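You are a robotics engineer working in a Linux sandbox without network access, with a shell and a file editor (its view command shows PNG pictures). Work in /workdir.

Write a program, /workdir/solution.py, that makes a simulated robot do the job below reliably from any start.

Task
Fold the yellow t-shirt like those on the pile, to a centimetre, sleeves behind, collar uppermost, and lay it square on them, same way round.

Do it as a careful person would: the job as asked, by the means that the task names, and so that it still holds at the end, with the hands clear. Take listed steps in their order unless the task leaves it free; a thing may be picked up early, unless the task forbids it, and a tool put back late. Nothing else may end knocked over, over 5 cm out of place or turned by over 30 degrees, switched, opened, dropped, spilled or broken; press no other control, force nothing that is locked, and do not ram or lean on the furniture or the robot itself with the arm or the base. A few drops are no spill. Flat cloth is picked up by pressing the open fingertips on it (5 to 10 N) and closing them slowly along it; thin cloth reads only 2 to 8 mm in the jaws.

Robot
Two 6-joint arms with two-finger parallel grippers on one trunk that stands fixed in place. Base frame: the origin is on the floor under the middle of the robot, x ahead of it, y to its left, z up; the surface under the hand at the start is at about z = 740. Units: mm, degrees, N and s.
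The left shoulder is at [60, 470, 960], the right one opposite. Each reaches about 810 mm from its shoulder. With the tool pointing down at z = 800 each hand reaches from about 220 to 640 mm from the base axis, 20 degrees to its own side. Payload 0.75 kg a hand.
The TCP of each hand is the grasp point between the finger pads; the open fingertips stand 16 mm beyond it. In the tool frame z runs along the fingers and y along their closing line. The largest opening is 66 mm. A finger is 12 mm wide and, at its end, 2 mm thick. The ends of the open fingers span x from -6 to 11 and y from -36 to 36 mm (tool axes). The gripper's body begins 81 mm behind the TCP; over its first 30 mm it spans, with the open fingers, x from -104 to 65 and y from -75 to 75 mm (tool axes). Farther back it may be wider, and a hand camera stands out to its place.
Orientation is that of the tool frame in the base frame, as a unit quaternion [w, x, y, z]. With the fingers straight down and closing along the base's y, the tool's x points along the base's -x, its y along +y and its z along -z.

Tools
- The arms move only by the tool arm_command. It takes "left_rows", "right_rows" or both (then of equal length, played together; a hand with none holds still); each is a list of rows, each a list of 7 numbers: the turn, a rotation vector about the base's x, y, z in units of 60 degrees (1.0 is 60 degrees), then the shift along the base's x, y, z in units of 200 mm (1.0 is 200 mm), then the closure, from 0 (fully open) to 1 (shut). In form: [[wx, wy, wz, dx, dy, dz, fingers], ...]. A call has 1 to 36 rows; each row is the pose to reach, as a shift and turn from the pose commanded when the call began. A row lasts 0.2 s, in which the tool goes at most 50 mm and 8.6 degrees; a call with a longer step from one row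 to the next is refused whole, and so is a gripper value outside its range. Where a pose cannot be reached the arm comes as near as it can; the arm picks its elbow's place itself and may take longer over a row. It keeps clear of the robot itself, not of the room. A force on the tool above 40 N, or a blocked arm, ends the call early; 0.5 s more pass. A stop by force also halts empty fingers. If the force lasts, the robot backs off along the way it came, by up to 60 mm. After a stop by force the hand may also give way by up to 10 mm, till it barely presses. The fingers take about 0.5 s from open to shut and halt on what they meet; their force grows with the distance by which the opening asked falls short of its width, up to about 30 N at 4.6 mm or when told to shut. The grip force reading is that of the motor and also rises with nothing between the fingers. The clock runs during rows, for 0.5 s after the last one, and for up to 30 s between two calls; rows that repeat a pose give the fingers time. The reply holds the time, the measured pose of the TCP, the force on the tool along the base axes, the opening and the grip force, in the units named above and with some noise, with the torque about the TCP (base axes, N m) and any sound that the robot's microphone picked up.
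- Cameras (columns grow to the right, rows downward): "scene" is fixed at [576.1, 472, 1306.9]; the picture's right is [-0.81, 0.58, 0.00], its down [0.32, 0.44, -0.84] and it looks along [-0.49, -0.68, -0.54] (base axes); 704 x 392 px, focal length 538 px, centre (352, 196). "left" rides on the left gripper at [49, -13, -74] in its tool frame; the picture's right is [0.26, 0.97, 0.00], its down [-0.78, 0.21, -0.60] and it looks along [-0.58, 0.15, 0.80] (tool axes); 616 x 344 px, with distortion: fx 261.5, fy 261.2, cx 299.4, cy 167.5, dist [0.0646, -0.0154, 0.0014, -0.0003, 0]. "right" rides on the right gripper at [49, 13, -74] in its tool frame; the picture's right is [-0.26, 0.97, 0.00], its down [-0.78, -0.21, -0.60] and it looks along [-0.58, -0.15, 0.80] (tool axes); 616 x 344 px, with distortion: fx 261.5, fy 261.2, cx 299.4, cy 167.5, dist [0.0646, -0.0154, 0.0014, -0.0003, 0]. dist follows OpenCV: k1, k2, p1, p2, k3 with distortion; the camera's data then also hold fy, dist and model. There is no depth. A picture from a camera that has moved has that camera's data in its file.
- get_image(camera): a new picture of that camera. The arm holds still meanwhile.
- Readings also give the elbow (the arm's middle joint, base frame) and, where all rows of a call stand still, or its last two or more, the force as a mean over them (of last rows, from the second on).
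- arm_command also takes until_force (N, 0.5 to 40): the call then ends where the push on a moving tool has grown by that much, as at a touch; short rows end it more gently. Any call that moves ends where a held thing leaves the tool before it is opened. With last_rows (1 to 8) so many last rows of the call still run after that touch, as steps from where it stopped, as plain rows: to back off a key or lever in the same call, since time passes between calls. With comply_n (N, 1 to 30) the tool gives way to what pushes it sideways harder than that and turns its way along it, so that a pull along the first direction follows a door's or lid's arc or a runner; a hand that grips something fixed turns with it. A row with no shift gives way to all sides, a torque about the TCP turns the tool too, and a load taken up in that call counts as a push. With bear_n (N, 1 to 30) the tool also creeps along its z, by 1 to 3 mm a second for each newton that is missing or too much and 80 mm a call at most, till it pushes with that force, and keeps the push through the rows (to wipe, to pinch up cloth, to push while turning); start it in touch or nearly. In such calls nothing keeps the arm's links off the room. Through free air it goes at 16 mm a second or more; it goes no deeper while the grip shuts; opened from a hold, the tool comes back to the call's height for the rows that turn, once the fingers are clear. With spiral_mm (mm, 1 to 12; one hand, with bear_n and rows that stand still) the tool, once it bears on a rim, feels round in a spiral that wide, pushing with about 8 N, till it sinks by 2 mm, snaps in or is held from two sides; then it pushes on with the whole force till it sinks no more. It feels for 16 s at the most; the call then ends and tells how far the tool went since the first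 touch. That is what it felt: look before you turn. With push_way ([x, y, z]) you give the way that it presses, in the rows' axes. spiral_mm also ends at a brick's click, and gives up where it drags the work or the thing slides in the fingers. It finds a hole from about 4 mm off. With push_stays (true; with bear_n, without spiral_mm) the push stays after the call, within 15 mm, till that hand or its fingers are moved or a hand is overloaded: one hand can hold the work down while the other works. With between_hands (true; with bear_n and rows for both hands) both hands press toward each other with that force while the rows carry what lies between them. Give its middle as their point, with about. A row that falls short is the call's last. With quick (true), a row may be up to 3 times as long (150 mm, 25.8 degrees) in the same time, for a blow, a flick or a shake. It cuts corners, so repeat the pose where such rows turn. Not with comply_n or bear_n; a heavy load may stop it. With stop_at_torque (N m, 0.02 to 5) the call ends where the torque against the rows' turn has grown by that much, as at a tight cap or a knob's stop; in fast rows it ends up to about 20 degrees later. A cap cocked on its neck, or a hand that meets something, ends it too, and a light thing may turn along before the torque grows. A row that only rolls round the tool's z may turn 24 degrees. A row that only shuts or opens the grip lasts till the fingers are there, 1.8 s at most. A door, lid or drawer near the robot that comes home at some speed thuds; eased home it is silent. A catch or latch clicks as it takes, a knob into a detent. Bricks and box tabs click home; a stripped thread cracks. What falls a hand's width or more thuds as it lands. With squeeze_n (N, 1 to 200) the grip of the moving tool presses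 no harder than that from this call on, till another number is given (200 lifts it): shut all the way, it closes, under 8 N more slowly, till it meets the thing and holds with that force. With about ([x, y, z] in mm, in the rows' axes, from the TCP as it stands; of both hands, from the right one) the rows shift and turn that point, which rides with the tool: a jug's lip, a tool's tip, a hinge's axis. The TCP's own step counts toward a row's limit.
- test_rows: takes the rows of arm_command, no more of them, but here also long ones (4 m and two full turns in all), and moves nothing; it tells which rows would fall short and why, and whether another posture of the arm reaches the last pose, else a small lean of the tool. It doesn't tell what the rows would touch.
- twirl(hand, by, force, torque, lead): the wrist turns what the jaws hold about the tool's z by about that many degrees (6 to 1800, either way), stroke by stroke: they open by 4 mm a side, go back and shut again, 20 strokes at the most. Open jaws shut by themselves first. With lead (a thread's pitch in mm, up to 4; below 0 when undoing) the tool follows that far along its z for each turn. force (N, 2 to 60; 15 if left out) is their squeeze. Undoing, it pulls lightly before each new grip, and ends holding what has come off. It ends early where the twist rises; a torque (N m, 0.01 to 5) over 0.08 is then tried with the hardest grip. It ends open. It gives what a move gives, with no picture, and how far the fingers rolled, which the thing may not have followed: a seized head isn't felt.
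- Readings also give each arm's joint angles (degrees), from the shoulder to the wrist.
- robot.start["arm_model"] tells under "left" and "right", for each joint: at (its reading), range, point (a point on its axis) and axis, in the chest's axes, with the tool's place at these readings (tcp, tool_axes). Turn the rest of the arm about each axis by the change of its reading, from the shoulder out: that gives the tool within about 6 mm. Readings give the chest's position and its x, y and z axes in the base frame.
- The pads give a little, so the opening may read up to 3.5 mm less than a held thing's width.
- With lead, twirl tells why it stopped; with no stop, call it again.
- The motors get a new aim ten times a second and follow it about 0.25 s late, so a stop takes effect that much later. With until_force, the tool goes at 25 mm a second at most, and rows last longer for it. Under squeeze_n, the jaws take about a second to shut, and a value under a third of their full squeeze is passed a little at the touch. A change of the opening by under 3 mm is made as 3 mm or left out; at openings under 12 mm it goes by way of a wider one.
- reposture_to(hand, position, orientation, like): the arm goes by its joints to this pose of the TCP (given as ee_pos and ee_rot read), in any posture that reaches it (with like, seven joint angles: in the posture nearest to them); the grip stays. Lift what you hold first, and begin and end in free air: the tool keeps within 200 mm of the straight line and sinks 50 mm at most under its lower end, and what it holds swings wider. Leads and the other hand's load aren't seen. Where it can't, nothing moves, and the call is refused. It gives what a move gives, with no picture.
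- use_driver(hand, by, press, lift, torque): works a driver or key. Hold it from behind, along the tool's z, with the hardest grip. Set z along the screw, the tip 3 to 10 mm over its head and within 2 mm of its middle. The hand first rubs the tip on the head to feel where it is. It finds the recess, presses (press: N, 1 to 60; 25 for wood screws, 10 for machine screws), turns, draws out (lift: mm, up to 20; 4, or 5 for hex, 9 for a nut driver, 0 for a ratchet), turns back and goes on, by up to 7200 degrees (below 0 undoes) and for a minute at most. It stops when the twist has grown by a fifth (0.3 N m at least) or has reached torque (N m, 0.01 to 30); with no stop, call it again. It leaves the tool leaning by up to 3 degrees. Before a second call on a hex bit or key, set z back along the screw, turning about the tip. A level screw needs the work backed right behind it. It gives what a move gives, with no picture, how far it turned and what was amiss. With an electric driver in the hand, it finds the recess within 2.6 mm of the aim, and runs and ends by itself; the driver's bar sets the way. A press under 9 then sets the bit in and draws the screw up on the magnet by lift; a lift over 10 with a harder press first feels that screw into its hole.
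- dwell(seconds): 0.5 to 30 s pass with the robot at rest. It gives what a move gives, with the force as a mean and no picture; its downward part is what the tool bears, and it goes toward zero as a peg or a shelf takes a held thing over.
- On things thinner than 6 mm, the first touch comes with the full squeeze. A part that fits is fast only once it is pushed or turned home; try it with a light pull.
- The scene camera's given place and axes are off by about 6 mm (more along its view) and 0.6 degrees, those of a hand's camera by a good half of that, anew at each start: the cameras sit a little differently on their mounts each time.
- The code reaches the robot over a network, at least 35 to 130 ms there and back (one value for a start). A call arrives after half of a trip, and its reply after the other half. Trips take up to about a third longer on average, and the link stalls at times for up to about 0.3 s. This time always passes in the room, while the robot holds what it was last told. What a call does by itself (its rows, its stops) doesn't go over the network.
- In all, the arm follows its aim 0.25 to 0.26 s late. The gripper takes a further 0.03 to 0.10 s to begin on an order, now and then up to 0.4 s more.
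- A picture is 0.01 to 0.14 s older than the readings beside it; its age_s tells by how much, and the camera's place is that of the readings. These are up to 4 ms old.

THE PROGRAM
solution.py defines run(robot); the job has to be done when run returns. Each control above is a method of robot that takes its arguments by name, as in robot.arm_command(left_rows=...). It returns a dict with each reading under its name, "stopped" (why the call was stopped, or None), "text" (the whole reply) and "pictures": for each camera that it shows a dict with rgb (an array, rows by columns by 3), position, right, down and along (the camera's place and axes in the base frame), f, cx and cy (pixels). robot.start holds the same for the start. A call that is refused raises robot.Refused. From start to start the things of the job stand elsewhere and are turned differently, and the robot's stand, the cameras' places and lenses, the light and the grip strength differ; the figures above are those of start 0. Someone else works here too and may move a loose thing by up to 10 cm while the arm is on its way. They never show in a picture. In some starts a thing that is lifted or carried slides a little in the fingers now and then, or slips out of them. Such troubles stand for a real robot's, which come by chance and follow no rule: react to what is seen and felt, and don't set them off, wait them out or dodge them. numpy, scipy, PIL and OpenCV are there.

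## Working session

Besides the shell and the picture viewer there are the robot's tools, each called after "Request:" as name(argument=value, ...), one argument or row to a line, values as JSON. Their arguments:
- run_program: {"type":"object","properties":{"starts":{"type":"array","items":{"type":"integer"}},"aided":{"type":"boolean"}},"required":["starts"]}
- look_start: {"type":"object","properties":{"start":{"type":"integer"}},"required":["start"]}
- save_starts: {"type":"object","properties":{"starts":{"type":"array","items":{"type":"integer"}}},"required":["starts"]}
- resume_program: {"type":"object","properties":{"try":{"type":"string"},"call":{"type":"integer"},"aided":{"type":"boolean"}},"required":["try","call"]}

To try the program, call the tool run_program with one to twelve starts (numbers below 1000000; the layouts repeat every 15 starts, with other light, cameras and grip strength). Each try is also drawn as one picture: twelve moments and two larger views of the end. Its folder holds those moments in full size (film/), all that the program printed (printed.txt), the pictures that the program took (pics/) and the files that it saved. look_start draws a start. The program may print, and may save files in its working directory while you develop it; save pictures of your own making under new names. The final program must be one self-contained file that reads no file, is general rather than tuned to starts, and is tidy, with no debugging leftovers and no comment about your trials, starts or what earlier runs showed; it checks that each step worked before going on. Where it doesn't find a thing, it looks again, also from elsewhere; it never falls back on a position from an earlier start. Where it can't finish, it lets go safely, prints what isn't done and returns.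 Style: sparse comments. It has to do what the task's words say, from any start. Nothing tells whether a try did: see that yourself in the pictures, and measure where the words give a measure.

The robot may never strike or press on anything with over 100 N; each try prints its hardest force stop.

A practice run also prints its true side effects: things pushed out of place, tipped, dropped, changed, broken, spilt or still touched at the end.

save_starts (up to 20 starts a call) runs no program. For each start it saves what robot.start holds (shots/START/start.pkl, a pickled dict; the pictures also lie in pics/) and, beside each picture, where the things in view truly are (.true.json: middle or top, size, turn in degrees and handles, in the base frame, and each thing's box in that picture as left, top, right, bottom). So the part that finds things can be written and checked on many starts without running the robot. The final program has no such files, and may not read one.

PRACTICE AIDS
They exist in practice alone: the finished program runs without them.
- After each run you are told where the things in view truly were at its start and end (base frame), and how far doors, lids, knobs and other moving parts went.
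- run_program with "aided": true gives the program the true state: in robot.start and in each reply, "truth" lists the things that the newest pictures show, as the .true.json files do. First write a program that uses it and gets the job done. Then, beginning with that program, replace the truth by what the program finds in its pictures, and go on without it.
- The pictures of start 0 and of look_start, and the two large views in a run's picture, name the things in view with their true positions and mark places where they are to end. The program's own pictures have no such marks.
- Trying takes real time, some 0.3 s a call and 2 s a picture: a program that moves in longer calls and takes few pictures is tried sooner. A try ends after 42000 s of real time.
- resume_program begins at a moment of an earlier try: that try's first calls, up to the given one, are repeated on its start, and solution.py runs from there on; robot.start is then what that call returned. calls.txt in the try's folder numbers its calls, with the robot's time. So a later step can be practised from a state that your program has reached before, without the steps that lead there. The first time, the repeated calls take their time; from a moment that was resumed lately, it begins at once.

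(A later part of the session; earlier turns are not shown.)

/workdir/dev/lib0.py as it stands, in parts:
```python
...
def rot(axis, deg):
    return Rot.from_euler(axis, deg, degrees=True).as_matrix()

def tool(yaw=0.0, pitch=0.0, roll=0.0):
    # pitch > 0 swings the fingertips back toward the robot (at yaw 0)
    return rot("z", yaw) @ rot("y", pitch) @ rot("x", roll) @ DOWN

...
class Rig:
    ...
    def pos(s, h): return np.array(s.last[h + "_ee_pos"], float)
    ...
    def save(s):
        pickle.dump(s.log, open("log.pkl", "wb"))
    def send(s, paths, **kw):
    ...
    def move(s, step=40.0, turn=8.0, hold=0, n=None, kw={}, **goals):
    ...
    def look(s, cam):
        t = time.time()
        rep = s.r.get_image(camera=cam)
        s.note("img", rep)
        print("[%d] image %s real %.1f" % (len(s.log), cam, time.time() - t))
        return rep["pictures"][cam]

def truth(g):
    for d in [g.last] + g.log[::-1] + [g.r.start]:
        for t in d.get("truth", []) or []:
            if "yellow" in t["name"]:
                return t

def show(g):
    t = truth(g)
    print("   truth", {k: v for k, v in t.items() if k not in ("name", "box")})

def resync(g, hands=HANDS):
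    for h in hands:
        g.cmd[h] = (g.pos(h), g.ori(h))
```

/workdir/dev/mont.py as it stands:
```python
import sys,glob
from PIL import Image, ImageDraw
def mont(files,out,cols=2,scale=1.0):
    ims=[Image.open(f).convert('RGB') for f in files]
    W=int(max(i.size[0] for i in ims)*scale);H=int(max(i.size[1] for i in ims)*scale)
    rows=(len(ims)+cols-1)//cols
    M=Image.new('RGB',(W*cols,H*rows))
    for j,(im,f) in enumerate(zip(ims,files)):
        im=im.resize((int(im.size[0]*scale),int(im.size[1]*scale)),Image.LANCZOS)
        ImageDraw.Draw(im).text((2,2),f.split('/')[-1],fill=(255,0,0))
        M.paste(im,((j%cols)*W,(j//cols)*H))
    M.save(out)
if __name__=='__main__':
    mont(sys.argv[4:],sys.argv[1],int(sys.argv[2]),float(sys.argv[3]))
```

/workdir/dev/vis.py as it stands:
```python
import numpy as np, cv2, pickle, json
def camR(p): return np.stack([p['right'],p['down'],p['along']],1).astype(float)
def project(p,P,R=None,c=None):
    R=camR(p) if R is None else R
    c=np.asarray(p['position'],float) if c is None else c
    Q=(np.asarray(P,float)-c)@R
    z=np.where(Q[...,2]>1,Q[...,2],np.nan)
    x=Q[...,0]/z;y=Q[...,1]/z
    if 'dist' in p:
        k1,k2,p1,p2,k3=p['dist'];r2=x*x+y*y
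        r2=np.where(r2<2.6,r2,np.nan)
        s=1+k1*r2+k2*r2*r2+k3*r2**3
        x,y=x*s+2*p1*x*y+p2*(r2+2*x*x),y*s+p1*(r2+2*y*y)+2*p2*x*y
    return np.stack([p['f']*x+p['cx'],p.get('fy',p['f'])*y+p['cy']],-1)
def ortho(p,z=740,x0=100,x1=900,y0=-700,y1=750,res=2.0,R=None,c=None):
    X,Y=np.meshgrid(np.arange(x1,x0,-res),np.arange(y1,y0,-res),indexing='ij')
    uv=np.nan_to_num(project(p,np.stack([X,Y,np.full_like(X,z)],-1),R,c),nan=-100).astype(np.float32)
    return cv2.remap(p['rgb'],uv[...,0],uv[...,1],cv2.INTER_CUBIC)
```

View /workdir/tmp/a.png

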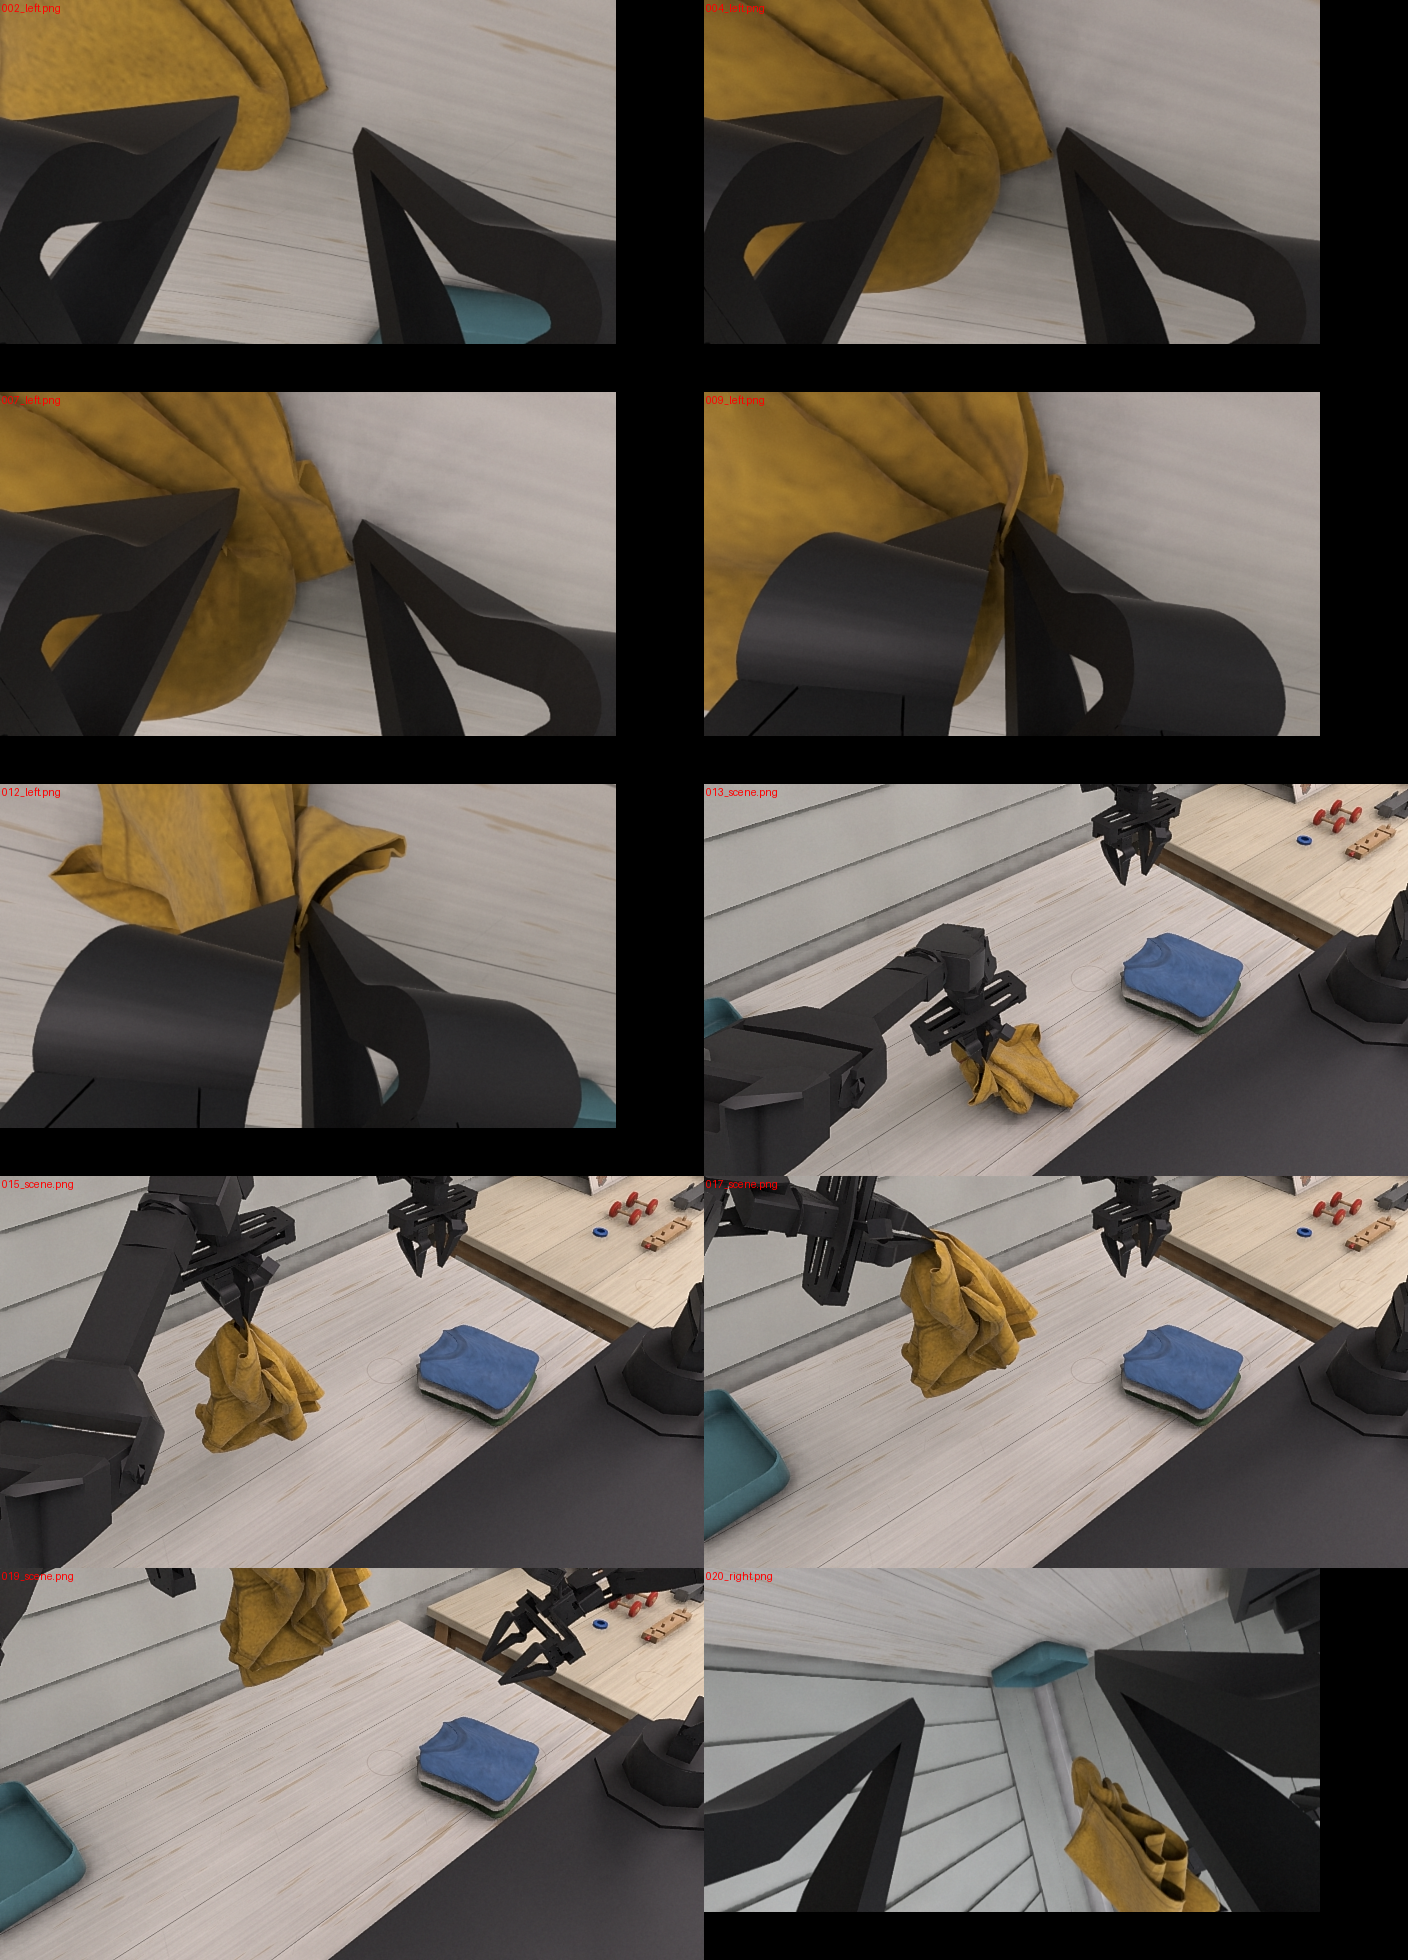

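```bash
cd /workdir; python3 -c "
import sys;sys.path.insert(0,'dev')
from vis import *
ims=[]
for s in [14,8,1,2,7,13,5,9,0]:
    d=pickle.load(open(f'shots/{s}/start.pkl','rb'));p=d['pictures']['scene']
    t=json.load(open(f'shots/{s}/pics/000_scene.true.json'))['things'][0]
    b=t['box'];cx,cy=(b[0]+b[2])//2,(b[1]+b[3])//2
    M=np.array([[3,0,270-3*cx],[0,3,225-3*cy]],float)
    o=cv2.warpAffine(p['rgb'],M,(540,450),flags=cv2.INTER_CUBIC)
    for n,q in zip(['h1','h2','s1','s2','n'],t['own_corners']+[t['neck']]):
        uv=project(p,np.array(q))*3+M[:,2]
        cv2.circle(o,tuple(int(v) for v in uv),3,(0,0,255),-1);cv2.putText(o,n,tuple(int(v) for v in uv),0,0.5,(0,0,255))
    ims.append(o)
M=np.vstack([np.hstack(ims[i:i+3]) for i in range(0,9,3)])
cv2.imwrite('tmp/a.png',M[...,::-1])
"
```

```text
(no output)
```

View /workdir/tmp/a.png

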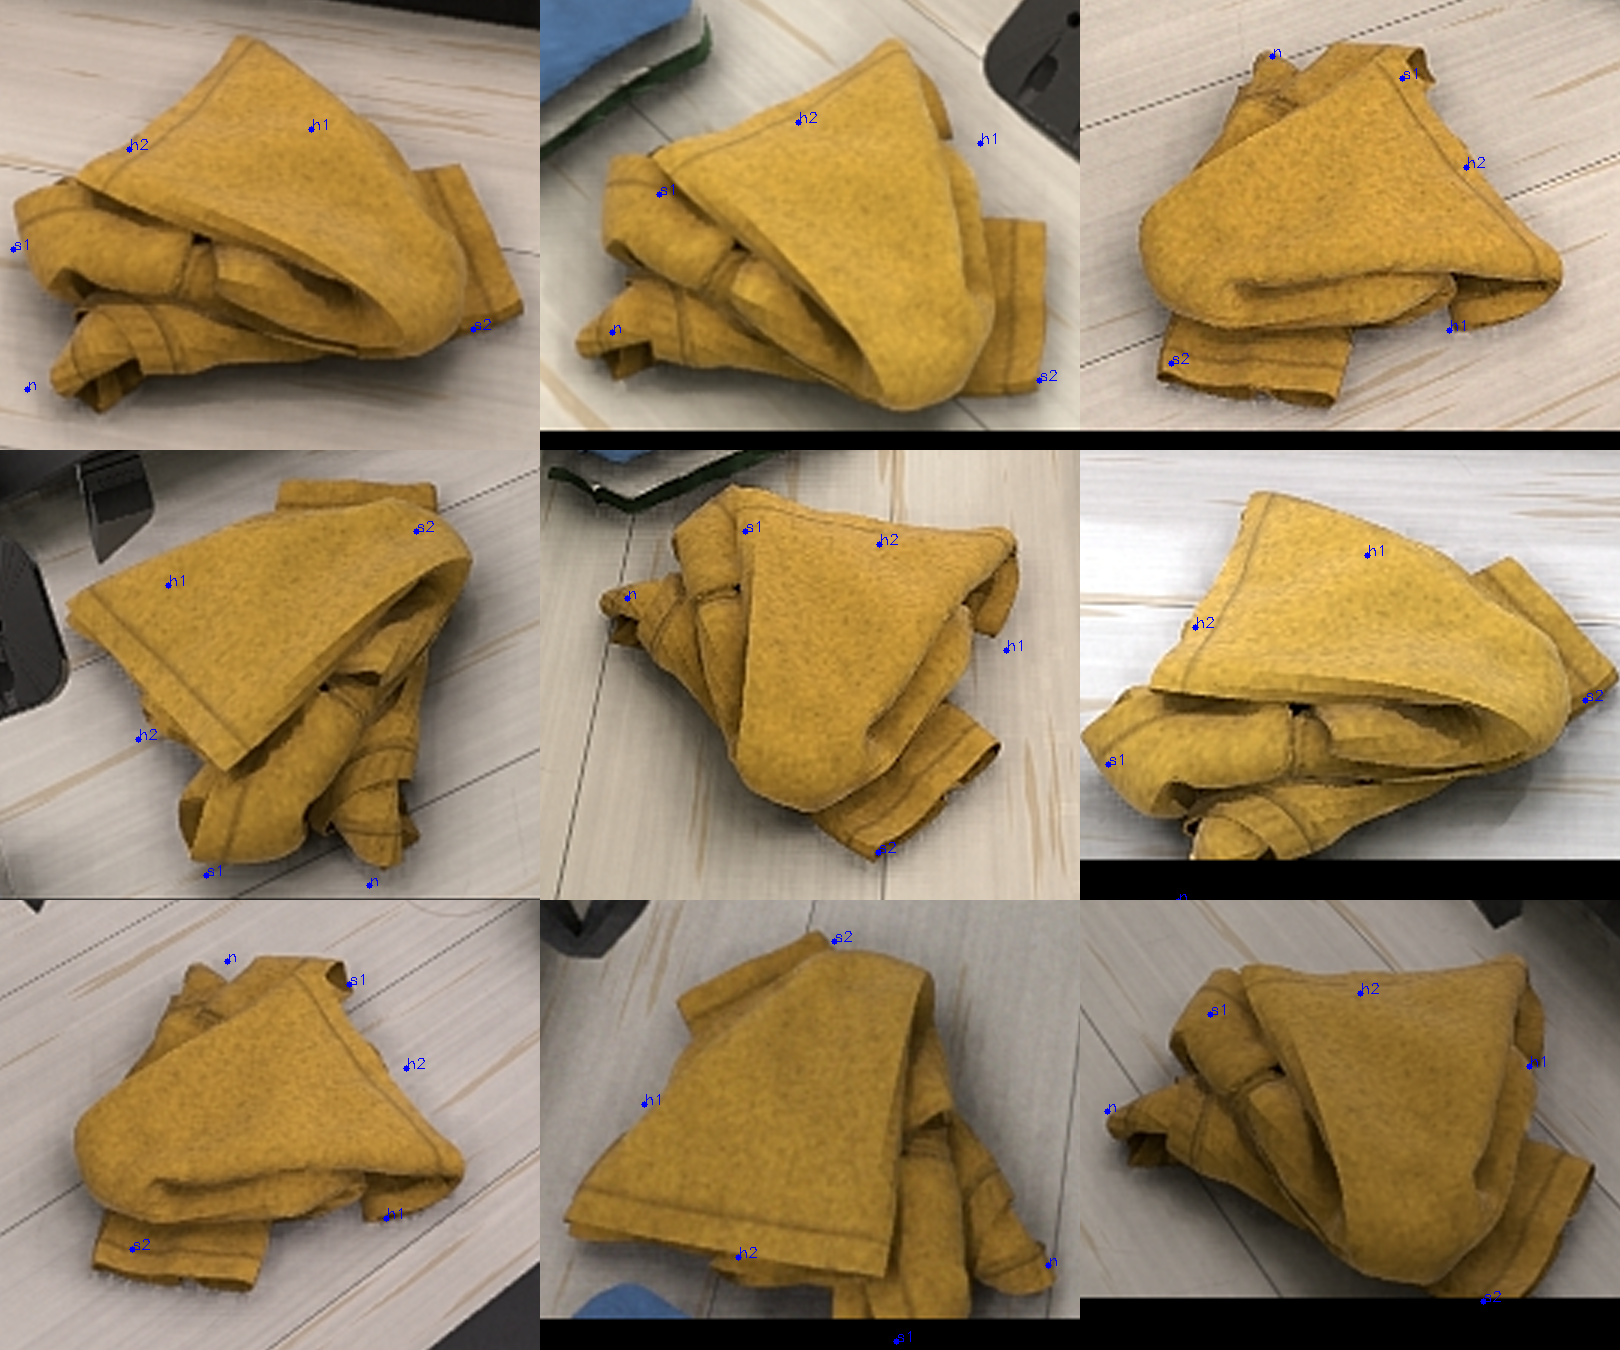

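```bash
cd /workdir; cat >> dev/lib0.py <<'EOF'

CENTRES = {0:(336,7),1:(391,152),2:(317,79),3:(419,7),4:(433,-40),5:(381,-4),6:(433,173),7:(352,-69),8:(403,-7),9:(350,28),10:(425,-96),11:(390,34),12:(314,-13),13:(367,-86),14:(343,-44)}
def which(robot):
    t = [t for t in robot.start["truth"] if "yellow" in t["name"]][0]
    return min(CENTRES, key=lambda k: np.linalg.norm(np.array(CENTRES[k]) - t["centre"][:2]))

def heap_frame(t):
    A = np.array([[245, 19], [291, -60], [357, -94], [338, 115], [425, -61]], float)
    B = np.array(t["own_corners"] + [t["neck"]])[:, :2]
    a, b = (A - A.mean(0)) @ [1, 1j], (B - B.mean(0)) @ [1, 1j]
    ang = np.angle((b * a.conj()).sum())
    R = rot("z", np.degrees(ang))[:2, :2]
    return (lambda p: R @ (np.array(p, float) - A.mean(0)) + B.mean(0)), np.degrees(ang)

def lean(R, toward, deg):
    # swing the fingertips toward the given horizontal direction
    d = np.array([toward[0], toward[1], 0.0]); d /= np.linalg.norm(d)
    return Rot.from_rotvec(np.cross(d, [0, 0, 1]) * np.radians(deg)).as_matrix() @ R

def pinch(g, shut_rows=6, depth=10, z0=740, **spots):
    # spots: hand -> (xy, R, closure)
    tip = lambda h, z: np.array([*spots[h][0], z]) - 16 * spots[h][1][:, 2]
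    g.move(**{h: (tip(h, z0 + 90), s[1], s[2]) for h, s in spots.items()}, step=48, turn=8.5)
    off = {h: (g.cmd[h][0] - g.pos(h)) * [1, 1, 0] * 0.7 for h in spots}
    for h in spots: g.look(h)
    paths = {}
    for h, s in spots.items():
        p = [(tip(h, z0 + z) + off[h], s[1], s[2]) for z in (60, 30, 15, 5, -3, -depth, -depth)]
        paths[h] = p
    g.send(paths)
    for h in spots: g.look(h)
    paths = {h: [(tip(h, z0 - depth + 0.6 * (i % 2)) + off[h], s[1], s[2] + (1 - s[2]) * min(1, (i + 1) / shut_rows)) for i in range(shut_rows + 2)] for h, s in spots.items()}
    g.send(paths)

def survey(g, x=330):
    g.move(left=([x - 60, 170, 1130], tool(0, 25), 0), right=([x - 60, -170, 1130], tool(0, 25), 0), step=48, turn=8.5)
    g.look("left"); g.look("right"); g.look("scene"); show(g)
    g.move(left=([x + 100, 150, 1130], tool(-60, 25), 0), right=([x + 100, -150, 1130], tool(60, 25), 0), step=48, turn=8.5)
    g.look("left"); g.look("right")
EOF
cat > dev/e3.py <<'EOF'

def run(robot):
    g = Rig(robot)
    try:
        go(g, which(robot))
    finally:
        g.save()

def go(g, k):
    print("start", k, time.time())
    F, ang = heap_frame(truth(g))
    if k == 0:
        rng = np.random.default_rng(0)
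        for i in range(14):
            G = {}
            for h, s in (("left", 1), ("right", -1)):
                p = [rng.uniform(260, 520), s * rng.uniform(130, 380), rng.uniform(900, 1100)]
                G[h] = (p, tool(-s * rng.uniform(-30, 90), rng.uniform(0, 25), rng.uniform(-15, 15)), 0)
            g.move(**G, step=48, turn=8.5, hold=1)
            resync(g) if g.last["stopped"] else None
            g.look("left"); g.look("right")
        g.look("scene")
    if k == 5:
        pinch(g, left=(F((316, 98)), lean(tool(ang - 70), (0.3, -1), 10), 0.4), right=(F((352, -98)), lean(tool(ang + 90), (0, 1), 10), 0.5))
        L, R = lean(tool(-90), (0, -1), 30), lean(tool(90), (0, 1), 30)
        g.move(left=([420, 140, 900], L), right=([420, -140, 900], R))
        g.look("scene"); show(g)
        L, R = lean(tool(-90), (0, -1), 50), lean(tool(90), (0, 1), 50)
        g.move(left=([520, 180, 1200], L), right=([520, -180, 1200], R))
        g.look("scene"); show(g)
        for w in (200, 220):
            g.move(left=([520, w, 1200], L), right=([520, -w, 1200], R))
            g.look("scene"); g.look("left"); g.look("right"); show(g)
        g.move(left=([560, 220, 1120], L), right=([560, -220, 1120], R))
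        L, R = lean(tool(-90), (0, -1), 30), lean(tool(90), (0, 1), 30)
        g.move(left=([270, 260, 830], L), right=([270, -180, 830], R))
        g.look("scene"); show(g)
        g.move(left=([250, 260, 770], L), right=([250, -180, 770], R))
        g.move(left=(None, None, 0.5), right=(None, None, 0.5))
        g.move(left=([250, 290, 860], L), right=([250, -210, 860], R))
        survey(g)
    if k == 11:
        g.move(right=([400, -300, 1050], tool(60, -30)))
        pinch(g, left=(F((300, 92)), lean(tool(ang - 70), (0.3, -1), 10), 0.4), shut_rows=3)
        L = lean(tool(-90), (0, -1), 30)
        g.move(left=([420, 100, 1000], L))
        g.look("scene"); show(g)
        L = lean(tool(-90), (0, -1), 80)
        g.move(left=([420, 50, 1330], L), right=([400, -300, 1020], tool(90, -45)), hold=3)
        g.look("scene"); g.look("right"); show(g)
        g.move(left=([420, -80, 1270], L))
        L = lean(tool(-90), (0, -1), 20)
        g.move(left=([420, 380, 800], L))
        g.look("scene"); show(g)
        g.move(left=(None, None, 0.5))
        g.move(left=([420, 380, 900], L))
        survey(g)
    if k == 8:
        pinch(g, left=(F((232, -28)), lean(tool(ang - 100), (0, -1), 15), 0.5), shut_rows=3)
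        L = lean(tool(-90), (0, -1), 30)
        g.move(left=([420, 100, 1000], L))
        g.look("scene"); show(g)
        L = lean(tool(-90), (0, -1), 80)
        g.move(left=([420, 50, 1330], L), right=([400, -300, 1020], tool(90, -45)), hold=3)
        g.look("scene"); g.look("right"); show(g)
        g.move(left=([420, -50, 1270], L))
        L = lean(tool(-90), (0, -1), 20)
        g.move(left=([420, 380, 800], L))
        g.look("scene"); show(g)
        g.move(left=(None, None, 0.5))
        g.move(left=([420, 380, 900], L))
        survey(g)
    print("end", time.time())
EOF
cat dev/lib0.py dev/e3.py > solution.py
```

```text
(no output)
```

Request:
run_program(
  starts=[5,11,8,0],
  aided=true,
)

```text
start 5: the program ran to its end; ended at 34 s after 32 calls; force stops 0; side effects: none; picture: runs/005_start5/film.png
truly, at the start (base frame, mm): small yellow t-shirt middle [381.0, -4.0, 763.0], its own corners (two of the hem, then the upper outer ends) [[290.0, -11.0, 742.0], [351.0, -79.0, 755.0], [423.0, -99.0, 751.0], [361.0, 101.0, 741.0]], the middle of its top edge [482.0, -53.0, 754.0], 24% lying open; folded small t-shirt middle [326.0, -330.0, 791.0], turned -77.0 degrees; folded small t-shirt middle [325.0, -321.0, 770.0], turned -76.0 degrees; folded small t-shirt middle [321.0, -329.0, 750.0], turned -79.0 degrees
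truly, at the end (base frame, mm): small yellow t-shirt middle [296.0, 60.0, 749.0], its own corners (two of the hem, then the upper outer ends) [[456.0, 195.0, 742.0], [435.0, -96.0, 742.0], [254.0, -160.0, 747.0], [257.0, 268.0, 741.0]], the middle of its top edge [307.0, 51.0, 746.0], 65% lying open; folded small t-shirt middle [326.0, -330.0, 791.0], turned -77.0 degrees; folded small t-shirt middle [325.0, -321.0, 770.0], turned -76.0 degrees; folded small t-shirt middle [321.0, -329.0, 750.0], turned -79.0 degrees
[524.0, 15.0, 1094.0], 'corners': [[524.0, -223.0, 1188.0], [554.0, 207.0, 1166.0], [525.0, 225.0, 1177.0], [524.0, -223.0, 1188.0]], 'top_z': 1198.0, 'own_corners': [[529.0, 166.0, 921.0], [507.0, -118.0, 915.0], [523.0, -206.0, 1183.0], [532.0, 206.0, 1156.0]], 'lies_open': 0.22, 'neck': [571.0, 4.0, 1096.0]}
[20] t=22.4 real 10.5 stopped None l cmd [ 560.  220. 1120.] at [ 556.3  218.9 1118. ] F [0.7, -0.3, 3.1] open 4.0 | r cmd [ 560. -220. 1120.] at [ 555.1 -215.1 1117. ] F [-0.1, 0.6, 3.1] open 0.4
[21] t=25.2 real 48.2 stopped None l cmd [270. 260. 830.] at [268.8 260.2 832.2] F [0.5, 0.3, 1.7] open 4.0 | r cmd [ 270. -180.  830.] at [ 267.5 -178.7  831.6] F [1.5, -0.1, 2.5] open 0.4
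[22] image scene real 2.4
   truth {'centre': [309.0, 57.0, 776.0], 'corners': [[438.0, -97.0, 742.0], [456.0, 194.0, 742.0], [268.0, 276.0, 808.0], [271.0, -181.0, 837.0]], 'top_z': 843.0, 'own_corners': [[456.0, 194.0, 742.0], [438.0, -97.0, 742.0], [270.0, -167.0, 826.0], [272.0, 263.0, 797.0]], 'lies_open': 0.53, 'neck': [305.0, 48.0, 746.0]}
[23] t=26.5 real 17.0 stopped None l cmd [250. 260. 770.] at [251.2 258.9 778.9] F [1.7, -0.6, 2.6] open 4.0 | r cmd [ 250. -180.  770.] at [ 250.4 -178.2  777. ] F [0.6, 0.8, 2.4] open 0.4
[24] t=27.5 real 14.2 stopped None l cmd [250. 260. 770.] at [250.9 259.5 778.2] F [0.2, -0.1, 0.5] open 32.8 | r cmd [ 250. -180.  770.] at [ 250.7 -178.7  776.2] F [0.9, 0.5, 1.3] open 32.4
[25] t=28.7 real 9.3 stopped None l cmd [250. 290. 860.] at [247.1 293.1 862.9] F [-1.4, 0.1, -4.2] open 32.8 | r cmd [ 250. -210.  860.] at [ 248.4 -209.5  861.3] F [2.4, 2.9, -2.7] open 32.4
[26] t=32.0 real 5.4 stopped None l cmd [ 270.  170. 1130.] at [ 271.4  170.4 1133. ] F [-5.5, 4.5, -4.8] open 66.0 | r cmd [ 270. -170. 1130.] at [ 270.4 -169.7 1132.2] F [-5.6, -6.2, -4.7] open 66.0
[27] image left real 1.3
[28] image right real 1.1
[29] image scene real 0.8
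   truth {'centre': [296.0, 60.0, 749.0], 'corners': [[456.0, 195.0, 742.0], [235.0, 275.0, 761.0], [207.0, -128.0, 746.0], [435.0, -96.0, 742.0]], 'top_z': 771.0, 'own_corners': [[456.0, 195.0, 742.0], [435.0, -96.0, 742.0], [254.0, -160.0, 747.0], [257.0, 268.0, 741.0]], 'lies_open': 0.65, 'neck': [307.0, 51.0, 746.0]}
[30] t=33.3 real 1.8 stopped None l cmd [ 430.  150. 1130.] at [ 288.   166.7 1129.6] F [-7.4, 5.2, -5.8] open 66.0 | r cmd [ 430. -150. 1130.] at [ 286.9 -166.5 1131.9] F [-6.1, -6.6, -6.5] open 66.0
[31] image left real 0.9
[32] image right real 0.9
end 1798638435.6683474

start 11: the program ran to its end; ended at 32 s after 23 calls; force stops 0; side effects: none; picture: runs/005_start11/film.png
truly, at the start (base frame, mm): small yellow t-shirt middle [390.0, 34.0, 763.0], its own corners (two of the hem, then the upper outer ends) [[299.0, 42.0, 742.0], [348.0, -35.0, 755.0], [416.0, -67.0, 751.0], [387.0, 141.0, 741.0]], the middle of its top edge [482.0, -31.0, 754.0], 24% lying open; folded small t-shirt middle [472.0, -287.0, 791.0], turned -59.0 degrees; folded small t-shirt middle [468.0, -286.0, 770.0], turned -58.0 degrees; folded small t-shirt middle [467.0, -293.0, 750.0], turned -61.0 degrees
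truly, at the end (base frame, mm): small yellow t-shirt middle [422.0, 214.0, 756.0], its own corners (two of the hem, then the upper outer ends) [[436.0, 249.0, 742.0], [372.0, 82.0, 742.0], [420.0, 102.0, 741.0], [438.0, 421.0, 742.0]], the middle of its top edge [446.0, 241.0, 750.0], 36% lying open; folded small t-shirt middle [472.0, -287.0, 791.0], turned -59.0 degrees; folded small t-shirt middle [468.0, -286.0, 770.0], turned -58.0 degrees; folded small t-shirt middle [467.0, -293.0, 750.0], turned -61.0 degrees
': [[468.0, 99.0, 961.0], [298.0, 128.0, 749.0], [303.0, 39.0, 745.0], [446.0, -34.0, 749.0]], 'top_z': 988.0, 'own_corners': [[298.0, 128.0, 749.0], [340.0, 8.0, 741.0], [416.0, -39.0, 761.0], [438.0, 104.0, 960.0]], 'lies_open': 0.2, 'neck': [478.0, 29.0, 773.0]}
[9] t=19.1 real 50.2 stopped None l cmd [ 420.   50. 1330.] at [ 424.4   47.3 1328.1] F [-9.3, 4.9, -7.9] open 5.0 | r cmd [ 400. -300. 1020.] at [ 396.9 -300.6 1020.7] F [-6.1, 0.1, -2.2] open 66.0
[10] image scene real 1.9
[11] image right real 2.4
   truth {'centre': [425.0, 26.0, 1124.0], 'corners': [[485.0, 65.0, 1090.0], [388.0, 103.0, 1052.0], [360.0, 21.0, 954.0], [460.0, -59.0, 1005.0]], 'top_z': 1344.0, 'own_corners': [[485.0, 65.0, 1090.0], [374.0, 15.0, 931.0], [419.0, 36.0, 931.0], [443.0, 44.0, 1314.0]], 'lies_open': 0.13, 'neck': [476.0, 24.0, 1121.0]}
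[12] t=20.7 real 24.5 stopped None l cmd [ 420.  -80. 1270.] at [ 424.4  -52.6 1273.9] F [4.9, -4.0, 2.3] open 5.0
[13] t=24.8 real 53.6 stopped None l cmd [420. 380. 800.] at [419.3 412.3 823.6] F [1.0, 0.1, 2.6] open 5.0
[14] image scene real 1.6
   truth {'centre': [422.0, 215.0, 763.0], 'corners': [[498.0, 75.0, 747.0], [450.0, 415.0, 790.0], [404.0, 400.0, 794.0], [361.0, 62.0, 744.0]], 'top_z': 824.0, 'own_corners': [[437.0, 249.0, 744.0], [372.0, 82.0, 742.0], [420.0, 102.0, 741.0], [436.0, 411.0, 791.0]], 'lies_open': 0.35, 'neck': [445.0, 244.0, 751.0]}
[15] t=25.9 real 9.6 stopped None l cmd [420. 380. 800.] at [418.6 413.3 821.6] F [1.0, -0.4, 2.4] open 33.0
[16] t=27.0 real 3.1 stopped None l cmd [420. 380. 900.] at [415.3 413.1 909.9] F [1.2, 0.0, -3.7] open 33.0
[17] t=30.3 real 4.9 stopped None l cmd [ 270.  170. 1130.] at [ 270.   203.7 1148. ] F [-5.9, 5.6, -5.5] open 66.0 | r cmd [ 270. -170. 1130.] at [ 271.8 -171.  1132. ] F [-6.8, -5.5, -5.8] open 66.0
[18] image left real 1.3
[19] image right real 0.9
[20] image scene real 0.7
   truth {'centre': [422.0, 214.0, 756.0], 'corners': [[498.0, 74.0, 747.0], [436.0, 436.0, 742.0], [402.0, 416.0, 759.0], [361.0, 62.0, 743.0]], 'top_z': 786.0, 'own_corners': [[436.0, 249.0, 742.0], [372.0, 82.0, 742.0], [420.0, 102.0, 741.0], [438.0, 421.0, 742.0]], 'lies_open': 0.36, 'neck': [446.0, 241.0, 750.0]}
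[21] t=31.4 real 2.7 stopped None l cmd [ 430.  150. 1130.] at [ 279.4  200.4 1147.3] F [-6.2, 4.8, -5.1] open 66.0 | r cmd [ 430. -150. 1130.] at [ 288.1 -167.7 1130.5] F [-6.7, -7.2, -5.5] open 66.0
[22] image left real 1.2
[23] image right real 1.1
end 1798638355.9994724

start 8: the program ran to its end; ended at 31 s after 22 calls; force stops 0; side effects: none; picture: runs/005_start8/film.png
truly, at the start (base frame, mm): small yellow t-shirt middle [403.0, -7.0, 763.0], its own corners (two of the hem, then the upper outer ends) [[312.0, -12.0, 742.0], [371.0, -82.0, 755.0], [443.0, -103.0, 751.0], [384.0, 98.0, 741.0]], the middle of its top edge [503.0, -58.0, 754.0], 24% lying open; folded small t-shirt middle [436.0, -234.0, 791.0], turned -99.0 degrees; folded small t-shirt middle [437.0, -229.0, 770.0], turned -97.0 degrees; folded small t-shirt middle [430.0, -235.0, 750.0], turned -100.0 degrees
truly, at the end (base frame, mm): small yellow t-shirt middle [433.0, 159.0, 756.0], its own corners (two of the hem, then the upper outer ends) [[394.0, 337.0, 742.0], [372.0, 193.0, 754.0], [425.0, -9.0, 744.0], [386.0, 183.0, 741.0]], the middle of its top edge [410.0, 65.0, 742.0], 37% lying open; folded small t-shirt middle [436.0, -234.0, 791.0], turned -99.0 degrees; folded small t-shirt middle [437.0, -229.0, 770.0], turned -97.0 degrees; folded small t-shirt middle [430.0, -235.0, 750.0], turned -100.0 degrees
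.0, -55.0, 751.0], [422.0, 153.0, 942.0], [322.0, 61.0, 742.0], [429.0, -103.0, 772.0]], 'top_z': 976.0, 'own_corners': [[433.0, 149.0, 940.0], [347.0, 47.0, 781.0], [431.0, -94.0, 759.0], [386.0, 102.0, 741.0]], 'lies_open': 0.21, 'neck': [502.0, -60.0, 755.0]}
[8] t=18.1 real 65.1 stopped None l cmd [ 420.   50. 1330.] at [ 424.4   47.6 1326. ] F [-10.6, 5.9, -9.0] open 1.9 | r cmd [ 400. -300. 1020.] at [ 396.9 -301.9 1022.4] F [-5.6, -0.1, -1.7] open 66.0
[9] image scene real 2.0
[10] image right real 2.4
   truth {'centre': [422.0, 39.0, 1061.0], 'corners': [[489.0, -13.0, 922.0], [472.0, 107.0, 989.0], [381.0, 102.0, 1061.0], [370.0, -44.0, 1051.0]], 'top_z': 1329.0, 'own_corners': [[413.0, 7.0, 1259.0], [403.0, -27.0, 1121.0], [420.0, -18.0, 912.0], [401.0, 108.0, 986.0]], 'lies_open': 0.13, 'neck': [398.0, 74.0, 889.0]}
[11] t=19.6 real 16.3 stopped None l cmd [ 420.  -50. 1270.] at [ 422.2  -51.6 1263.3] F [-10.1, 9.1, -8.0] open 1.9
[12] t=23.4 real 60.4 stopped None l cmd [420. 380. 800.] at [422.2 375.9 805.1] F [1.2, -0.2, 2.3] open 1.9
[13] image scene real 4.3
   truth {'centre': [433.0, 160.0, 758.0], 'corners': [[500.0, 6.0, 746.0], [432.0, 390.0, 790.0], [407.0, 379.0, 779.0], [409.0, -7.0, 752.0]], 'top_z': 796.0, 'own_corners': [[393.0, 341.0, 756.0], [373.0, 195.0, 753.0], [424.0, -8.0, 745.0], [386.0, 183.0, 741.0]], 'lies_open': 0.37, 'neck': [410.0, 65.0, 742.0]}
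[14] t=24.7 real 9.9 stopped None l cmd [420. 380. 800.] at [421.6 377.  803.8] F [1.9, 0.1, 2.1] open 33.1
[15] t=26.0 real 1.7 stopped None l cmd [420. 380. 900.] at [414.2 378.5 892.3] F [-0.9, -0.8, -4.8] open 33.1
[16] t=29.2 real 4.6 stopped None l cmd [ 270.  170. 1130.] at [ 271.9  169.9 1130.5] F [-6.8, 7.2, -5.2] open 66.0 | r cmd [ 270. -170. 1130.] at [ 271.2 -171.5 1132.5] F [-5.7, -5.8, -5.0] open 66.0
[17] image left real 1.0
[18] image right real 1.1
[19] image scene real 0.6
   truth {'centre': [433.0, 159.0, 756.0], 'corners': [[501.0, 5.0, 745.0], [430.0, 388.0, 750.0], [412.0, 396.0, 751.0], [409.0, -8.0, 751.0]], 'top_z': 786.0, 'own_corners': [[394.0, 337.0, 742.0], [372.0, 193.0, 754.0], [425.0, -9.0, 744.0], [386.0, 183.0, 741.0]], 'lies_open': 0.37, 'neck': [410.0, 65.0, 742.0]}
[20] t=30.8 real 1.7 stopped None l cmd [ 430.  150. 1130.] at [ 289.2  165.8 1131. ] F [-7.2, 6.7, -6.9] open 66.0 | r cmd [ 430. -150. 1130.] at [ 288.2 -166.7 1131.6] F [-7.1, -6.0, -5.0] open 66.0
[21] image left real 0.7
[22] image right real 0.7
end 1798638335.8736775

start 0: the program ran to its end; ended at 38 s after 43 calls; force stops 0; side effects: none; picture: runs/005_start0/film.png
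truly, at the start (base frame, mm): small yellow t-shirt middle [336.0, 7.0, 763.0], its own corners (two of the hem, then the upper outer ends) [[245.0, 19.0, 742.0], [291.0, -60.0, 755.0], [357.0, -94.0, 751.0], [338.0, 115.0, 741.0]], the middle of its top edge [425.0, -61.0, 754.0], 24% lying open; folded small t-shirt middle [333.0, -369.0, 791.0], turned -93.0 degrees; folded small t-shirt middle [335.0, -364.0, 770.0], turned -92.0 degrees; folded small t-shirt middle [328.0, -370.0, 750.0], turned -94.0 degrees
truly, at the end (base frame, mm): small yellow t-shirt middle [336.0, 7.0, 763.0], its own corners (two of the hem, then the upper outer ends) [[245.0, 19.0, 742.0], [291.0, -60.0, 755.0], [357.0, -94.0, 751.0], [338.0, 115.0, 741.0]], the middle of its top edge [425.0, -61.0, 754.0], 24% lying open; folded small t-shirt middle [333.0, -369.0, 791.0], turned -93.0 degrees; folded small t-shirt middle [335.0, -364.0, 770.0], turned -92.0 degrees; folded small t-shirt middle [328.0, -370.0, 750.0], turned -94.0 degrees; shallow washing basket middle [670.0, 445.0, 767.0], turned -84.0 degrees
stopped None l cmd [ 282.  338. 1057.] at [ 257.1  361.8 1007.9] F [6.2, -2.1, 2.1] open 65.9 | r cmd [ 347. -168.  990.] at [ 373.  -189.6 1018.3] F [5.1, 7.4, 1.2] open 65.9
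[14] image left real 1.2
[15] image right real 1.5
[16] t=17.4 real 9.2 stopped None l cmd [365. 180. 918.] at [337.8 207.3 866.2] F [-3.8, 4.4, 1.4] open 65.9 | r cmd [ 312. -366.  973.] at [ 337.3 -388.6 1004.4] F [5.9, 2.1, 0.1] open 65.9
[17] image left real 1.6
[18] image right real 1.7
[19] t=19.6 real 5.6 stopped None l cmd [ 374.  369. 1000.] at [351.8 390.5 946.7] F [6.4, -3.0, -0.6] open 65.9 | r cmd [ 507. -245. 1052.] at [ 511.1 -284.4 1067.8] F [-1.2, 0.0, -0.3] open 65.9
[20] image left real 1.5
[21] image right real 1.2
[22] t=22.2 real 6.8 stopped None l cmd [ 368.  314. 1042.] at [343.8 337.4 990.1] F [5.1, -3.3, 1.1] open 65.9 | r cmd [ 501. -372.  903.] at [ 503.7 -407.   916.2] F [8.5, 2.7, -0.5] open 65.9
[23] image left real 1.6
[24] image right real 1.5
[25] t=24.3 real 5.2 stopped None l cmd [ 299.  373. 1078.] at [ 275.   395.1 1024.2] F [1.1, -0.2, -4.1] open 65.9 | r cmd [ 468. -361.  953.] at [ 472.6 -396.   970.1] F [10.2, 1.6, 1.6] open 65.9
[26] image left real 2.1
[27] image right real 1.4
[28] t=27.1 real 7.7 stopped None l cmd [ 271.  313. 1023.] at [253.2 350.9 987. ] F [4.4, -1.5, 1.7] open 65.9 | r cmd [ 457. -258. 1086.] at [ 464.6 -325.5 1069.8] F [-11.0, -5.5, -4.9] open 65.9
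[29] image left real 1.6
[30] image right real 1.4
[31] t=29.9 real 7.1 stopped None l cmd [ 350.  238. 1093.] at [ 332.1  275.8 1054.1] F [-4.0, 4.1, -3.4] open 65.9 | r cmd [ 491. -186.  925.] at [ 498.7 -254.2  912.3] F [2.4, 1.9, 3.9] open 65.9
[32] image left real 1.6
[33] image right real 1.2
[34] t=32.1 real 6.1 stopped None l cmd [471. 270. 958.] at [451.6 309.  915.9] F [-7.7, 4.7, -0.1] open 65.9 | r cmd [ 509. -222. 1011.] at [ 516.1 -288.1  979.6] F [1.2, -0.1, -4.6] open 65.9
[35] image left real 1.3
[36] image right real 1.0
[37] t=34.6 real 5.8 stopped None l cmd [366. 357. 909.] at [347.1 392.9 868.2] F [4.4, -3.2, -1.6] open 65.9 | r cmd [ 263. -221.  916.] at [ 269.1 -292.2  903.6] F [5.3, 3.5, 0.1] open 65.9
[38] image left real 1.2
[39] image right real 1.3
[40] t=37.9 real 9.1 stopped None l cmd [ 505.  162. 1073.] at [ 485.   202.2 1027.7] F [-5.5, 3.5, -1.4] open 65.9 | r cmd [ 387. -374. 1055.] at [ 388.9 -439.5 1041.4] F [-5.5, -0.7, -3.3] open 65.9
[41] image left real 1.4
[42] image right real 1.3
[43] image scene real 1.1
end 1798637953.8358881
```

```bash
cd /workdir; for s in 5 11 8 0; do head -1 runs/005_start$s/printed.txt; tail -1 runs/005_start$s/printed.txt; done; cut -c1-330 runs/005_start5/printed.txt | head -32;  python3 dev/mont.py tmp/a.png 3 0.8 $(ls runs/005_start5/pics/*.png | grep -v 000_)
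```

```text
start 5 1798637808.3045795
end 1798638435.6683474
start 11 1798637806.3104134
end 1798638355.9994724
start 8 1798637808.0350745
end 1798638335.8736775
start 0 1798637810.6268795
end 1798637953.8358881
start 5 1798637808.3045795
[1] t=3.0 real 10.0 stopped None l cmd [342.  83. 846.] at [340.7  86.7 846.7] F [-1.1, 2.9, 2.4] open 40.0 | r cmd [ 419. -107.  846.] at [ 412.1 -109.9  846. ] F [-5.0, -5.0, 1.1] open 33.2
[2] image left real 1.7
[3] image right real 1.6
[4] t=5.3 real 57.1 stopped None l cmd [344.  81. 746.] at [345.4  79.5 758.7] F [-4.5, 4.8, 18.5] open 40.0 | r cmd [ 423. -105.  746.] at [ 420.4 -105.9  755.8] F [-6.8, -7.7, 15.2] open 32.0
[5] image left real 8.2
[6] image right real 7.9
[7] t=14.2 real 297.2 stopped None l cmd [344.  81. 746.] at [347.3  78.8 758.1] F [-1.7, 3.5, 13.0] open 4.0 | r cmd [ 423. -105.  746.] at [ 425.1 -105.3  755.6] F [2.1, -0.9, 12.0] open 0.4
[8] t=16.0 real 36.6 stopped None l cmd [420. 140. 900.] at [417.2 146.  884.4] F [0.2, -1.0, -5.2] open 4.0 | r cmd [ 420. -140.  900.] at [ 416.9 -138.2  892.3] F [7.4, 4.8, -3.0] open 0.4
[9] image scene real 2.9
   truth {'centre': [408.0, 4.0, 795.0], 'corners': [[504.0, 34.0, 756.0], [426.0, 162.0, 856.0], [282.0, 37.0, 756.0], [419.0, -141.0, 898.0]], 'top_z': 905.0, 'own_corners': [[290.0, 24.0, 742.0], [327.0, -47.0, 741.0], [419.0, -127.0, 887.0], [424.0, 146.0, 855.0]], 'lies_open': 0.32, 'neck': [485.0, -15.0, 748.0]}
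[10] t=18.5 real 47.5 stopped None l cmd [ 520.  180. 1200.] at [ 522.2  178.8 1191.2] F [-5.4, 0.9, -1.5] open 4.0 | r cmd [ 520. -180. 1200.] at [ 518.3 -176.2 1193. ] F [-3.6, -0.7, -1.8] open 0.4
[11] image scene real 3.1
   truth {'centre': [522.0, 17.0, 1084.0], 'corners': [[554.0, -141.0, 1163.0], [546.0, 186.0, 943.0], [501.0, 172.0, 1191.0], [518.0, -183.0, 1198.0]], 'top_z': 1216.0, 'own_corners': [[546.0, 186.0, 943.0], [520.0, -98.0, 903.0], [517.0, -166.0, 1193.0], [530.0, 166.0, 1181.0]], 'lies_open': 0.28, 'neck': [586.0, 6.0, 1078.0]}
[12] t=19.5 real 16.1 stopped None l cmd [ 520.  200. 1200.] at [ 526.1  199.5 1183.7] F [10.5, -2.6, 4.8] open 4.0 | r cmd [ 520. -200. 1200.] at [ 522.7 -197.1 1184.1] F [13.1, 3.2, 6.4] open 0.4
[13] image scene real 2.7
[14] image left real 4.1
[15] image right real 2.3
   truth {'centre': [523.0, 12.0, 1074.0], 'corners': [[523.0, -203.0, 1190.0], [552.0, 190.0, 1161.0], [503.0, 190.0, 1156.0], [523.0, -203.0, 1190.0]], 'top_z': 1199.0, 'own_corners': [[541.0, 165.0, 909.0], [516.0, -121.0, 900.0], [522.0, -187.0, 1185.0], [531.0, 187.0, 1150.0]], 'lies_open': 0.27, 'neck': [586.0, 1.0, 1076.0
[16] t=20.7 real 8.9 stopped None l cmd [ 520.  220. 1200.] at [ 526.6  219.4 1182.8] F [13.8, -4.3, 6.0] open 4.0 | r cmd [ 520. -220. 1200.] at [ 523.4 -217.  1182.5] F [14.9, 3.5, 5.8] open 0.4
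[17] image scene real 1.8
[18] image left real 1.8
[19] image right real 1.9
   truth {'centre': [524.0, 15.0, 1094.0], 'corners': [[524.0, -223.0, 1188.0], [554.0, 207.0, 1166.0], [525.0, 225.0, 1177.0], [524.0, -223.0, 1188.0]], 'top_z': 1198.0, 'own_corners': [[529.0, 166.0, 921.0], [507.0, -118.0, 915.0], [523.0, -206.0, 1183.0], [532.0, 206.0, 1156.0]], 'lies_open': 0.22, 'neck': [571.0, 4.0, 1096.0
[20] t=22.4 real 10.5 stopped None l cmd [ 560.  220. 1120.] at [ 556.3  218.9 1118. ] F [0.7, -0.3, 3.1] open 4.0 | r cmd [ 560. -220. 1120.] at [ 555.1 -215.1 1117. ] F [-0.1, 0.6, 3.1] open 0.4
[21] t=25.2 real 48.2 stopped None l cmd [270. 260. 830.] at [268.8 260.2 832.2] F [0.5, 0.3, 1.7] open 4.0 | r cmd [ 270. -180.  830.] at [ 267.5 -178.7  831.6] F [1.5, -0.1, 2.5] open 0.4
[22] image scene real 2.4
   truth {'centre': [309.0, 57.0, 776.0], 'corners': [[438.0, -97.0, 742.0], [456.0, 194.0, 742.0], [268.0, 276.0, 808.0], [271.0, -181.0, 837.0]], 'top_z': 843.0, 'own_corners': [[456.0, 194.0, 742.0], [438.0, -97.0, 742.0], [270.0, -167.0, 826.0], [272.0, 263.0, 797.0]], 'lies_open': 0.53, 'neck': [305.0, 48.0, 746.0]}
[23] t=26.5 real 17.0 stopped None l cmd [250. 260. 770.] at [251.2 258.9 778.9] F [1.7, -0.6, 2.6] open 4.0 | r cmd [ 250. -180.  770.] at [ 250.4 -178.2  777. ] F [0.6, 0.8, 2.4] open 0.4
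[24] t=27.5 real 14.2 stopped None l cmd [250. 260. 770.] at [250.9 259.5 778.2] F [0.2, -0.1, 0.5] open 32.8 | r cmd [ 250. -180.  770.] at [ 250.7 -178.7  776.2] F [0.9, 0.5, 1.3] open 32.4
[25] t=28.7 real 9.3 stopped None l cmd [250. 290. 860.] at [247.1 293.1 862.9] F [-1.4, 0.1, -4.2] open 32.8 | r cmd [ 250. -210.  860.] at [ 248.4 -209.5  861.3] F [2.4, 2.9, -2.7] open 32.4
[26] t=32.0 real 5.4 stopped None l cmd [ 270.  170. 1130.] at [ 271.4  170.4 1133. ] F [-5.5, 4.5, -4.8] open 66.0 | r cmd [ 270. -170. 1130.] at [ 270.4 -169.7 1132.2] F [-5.6, -6.2, -4.7] open 66.0
```

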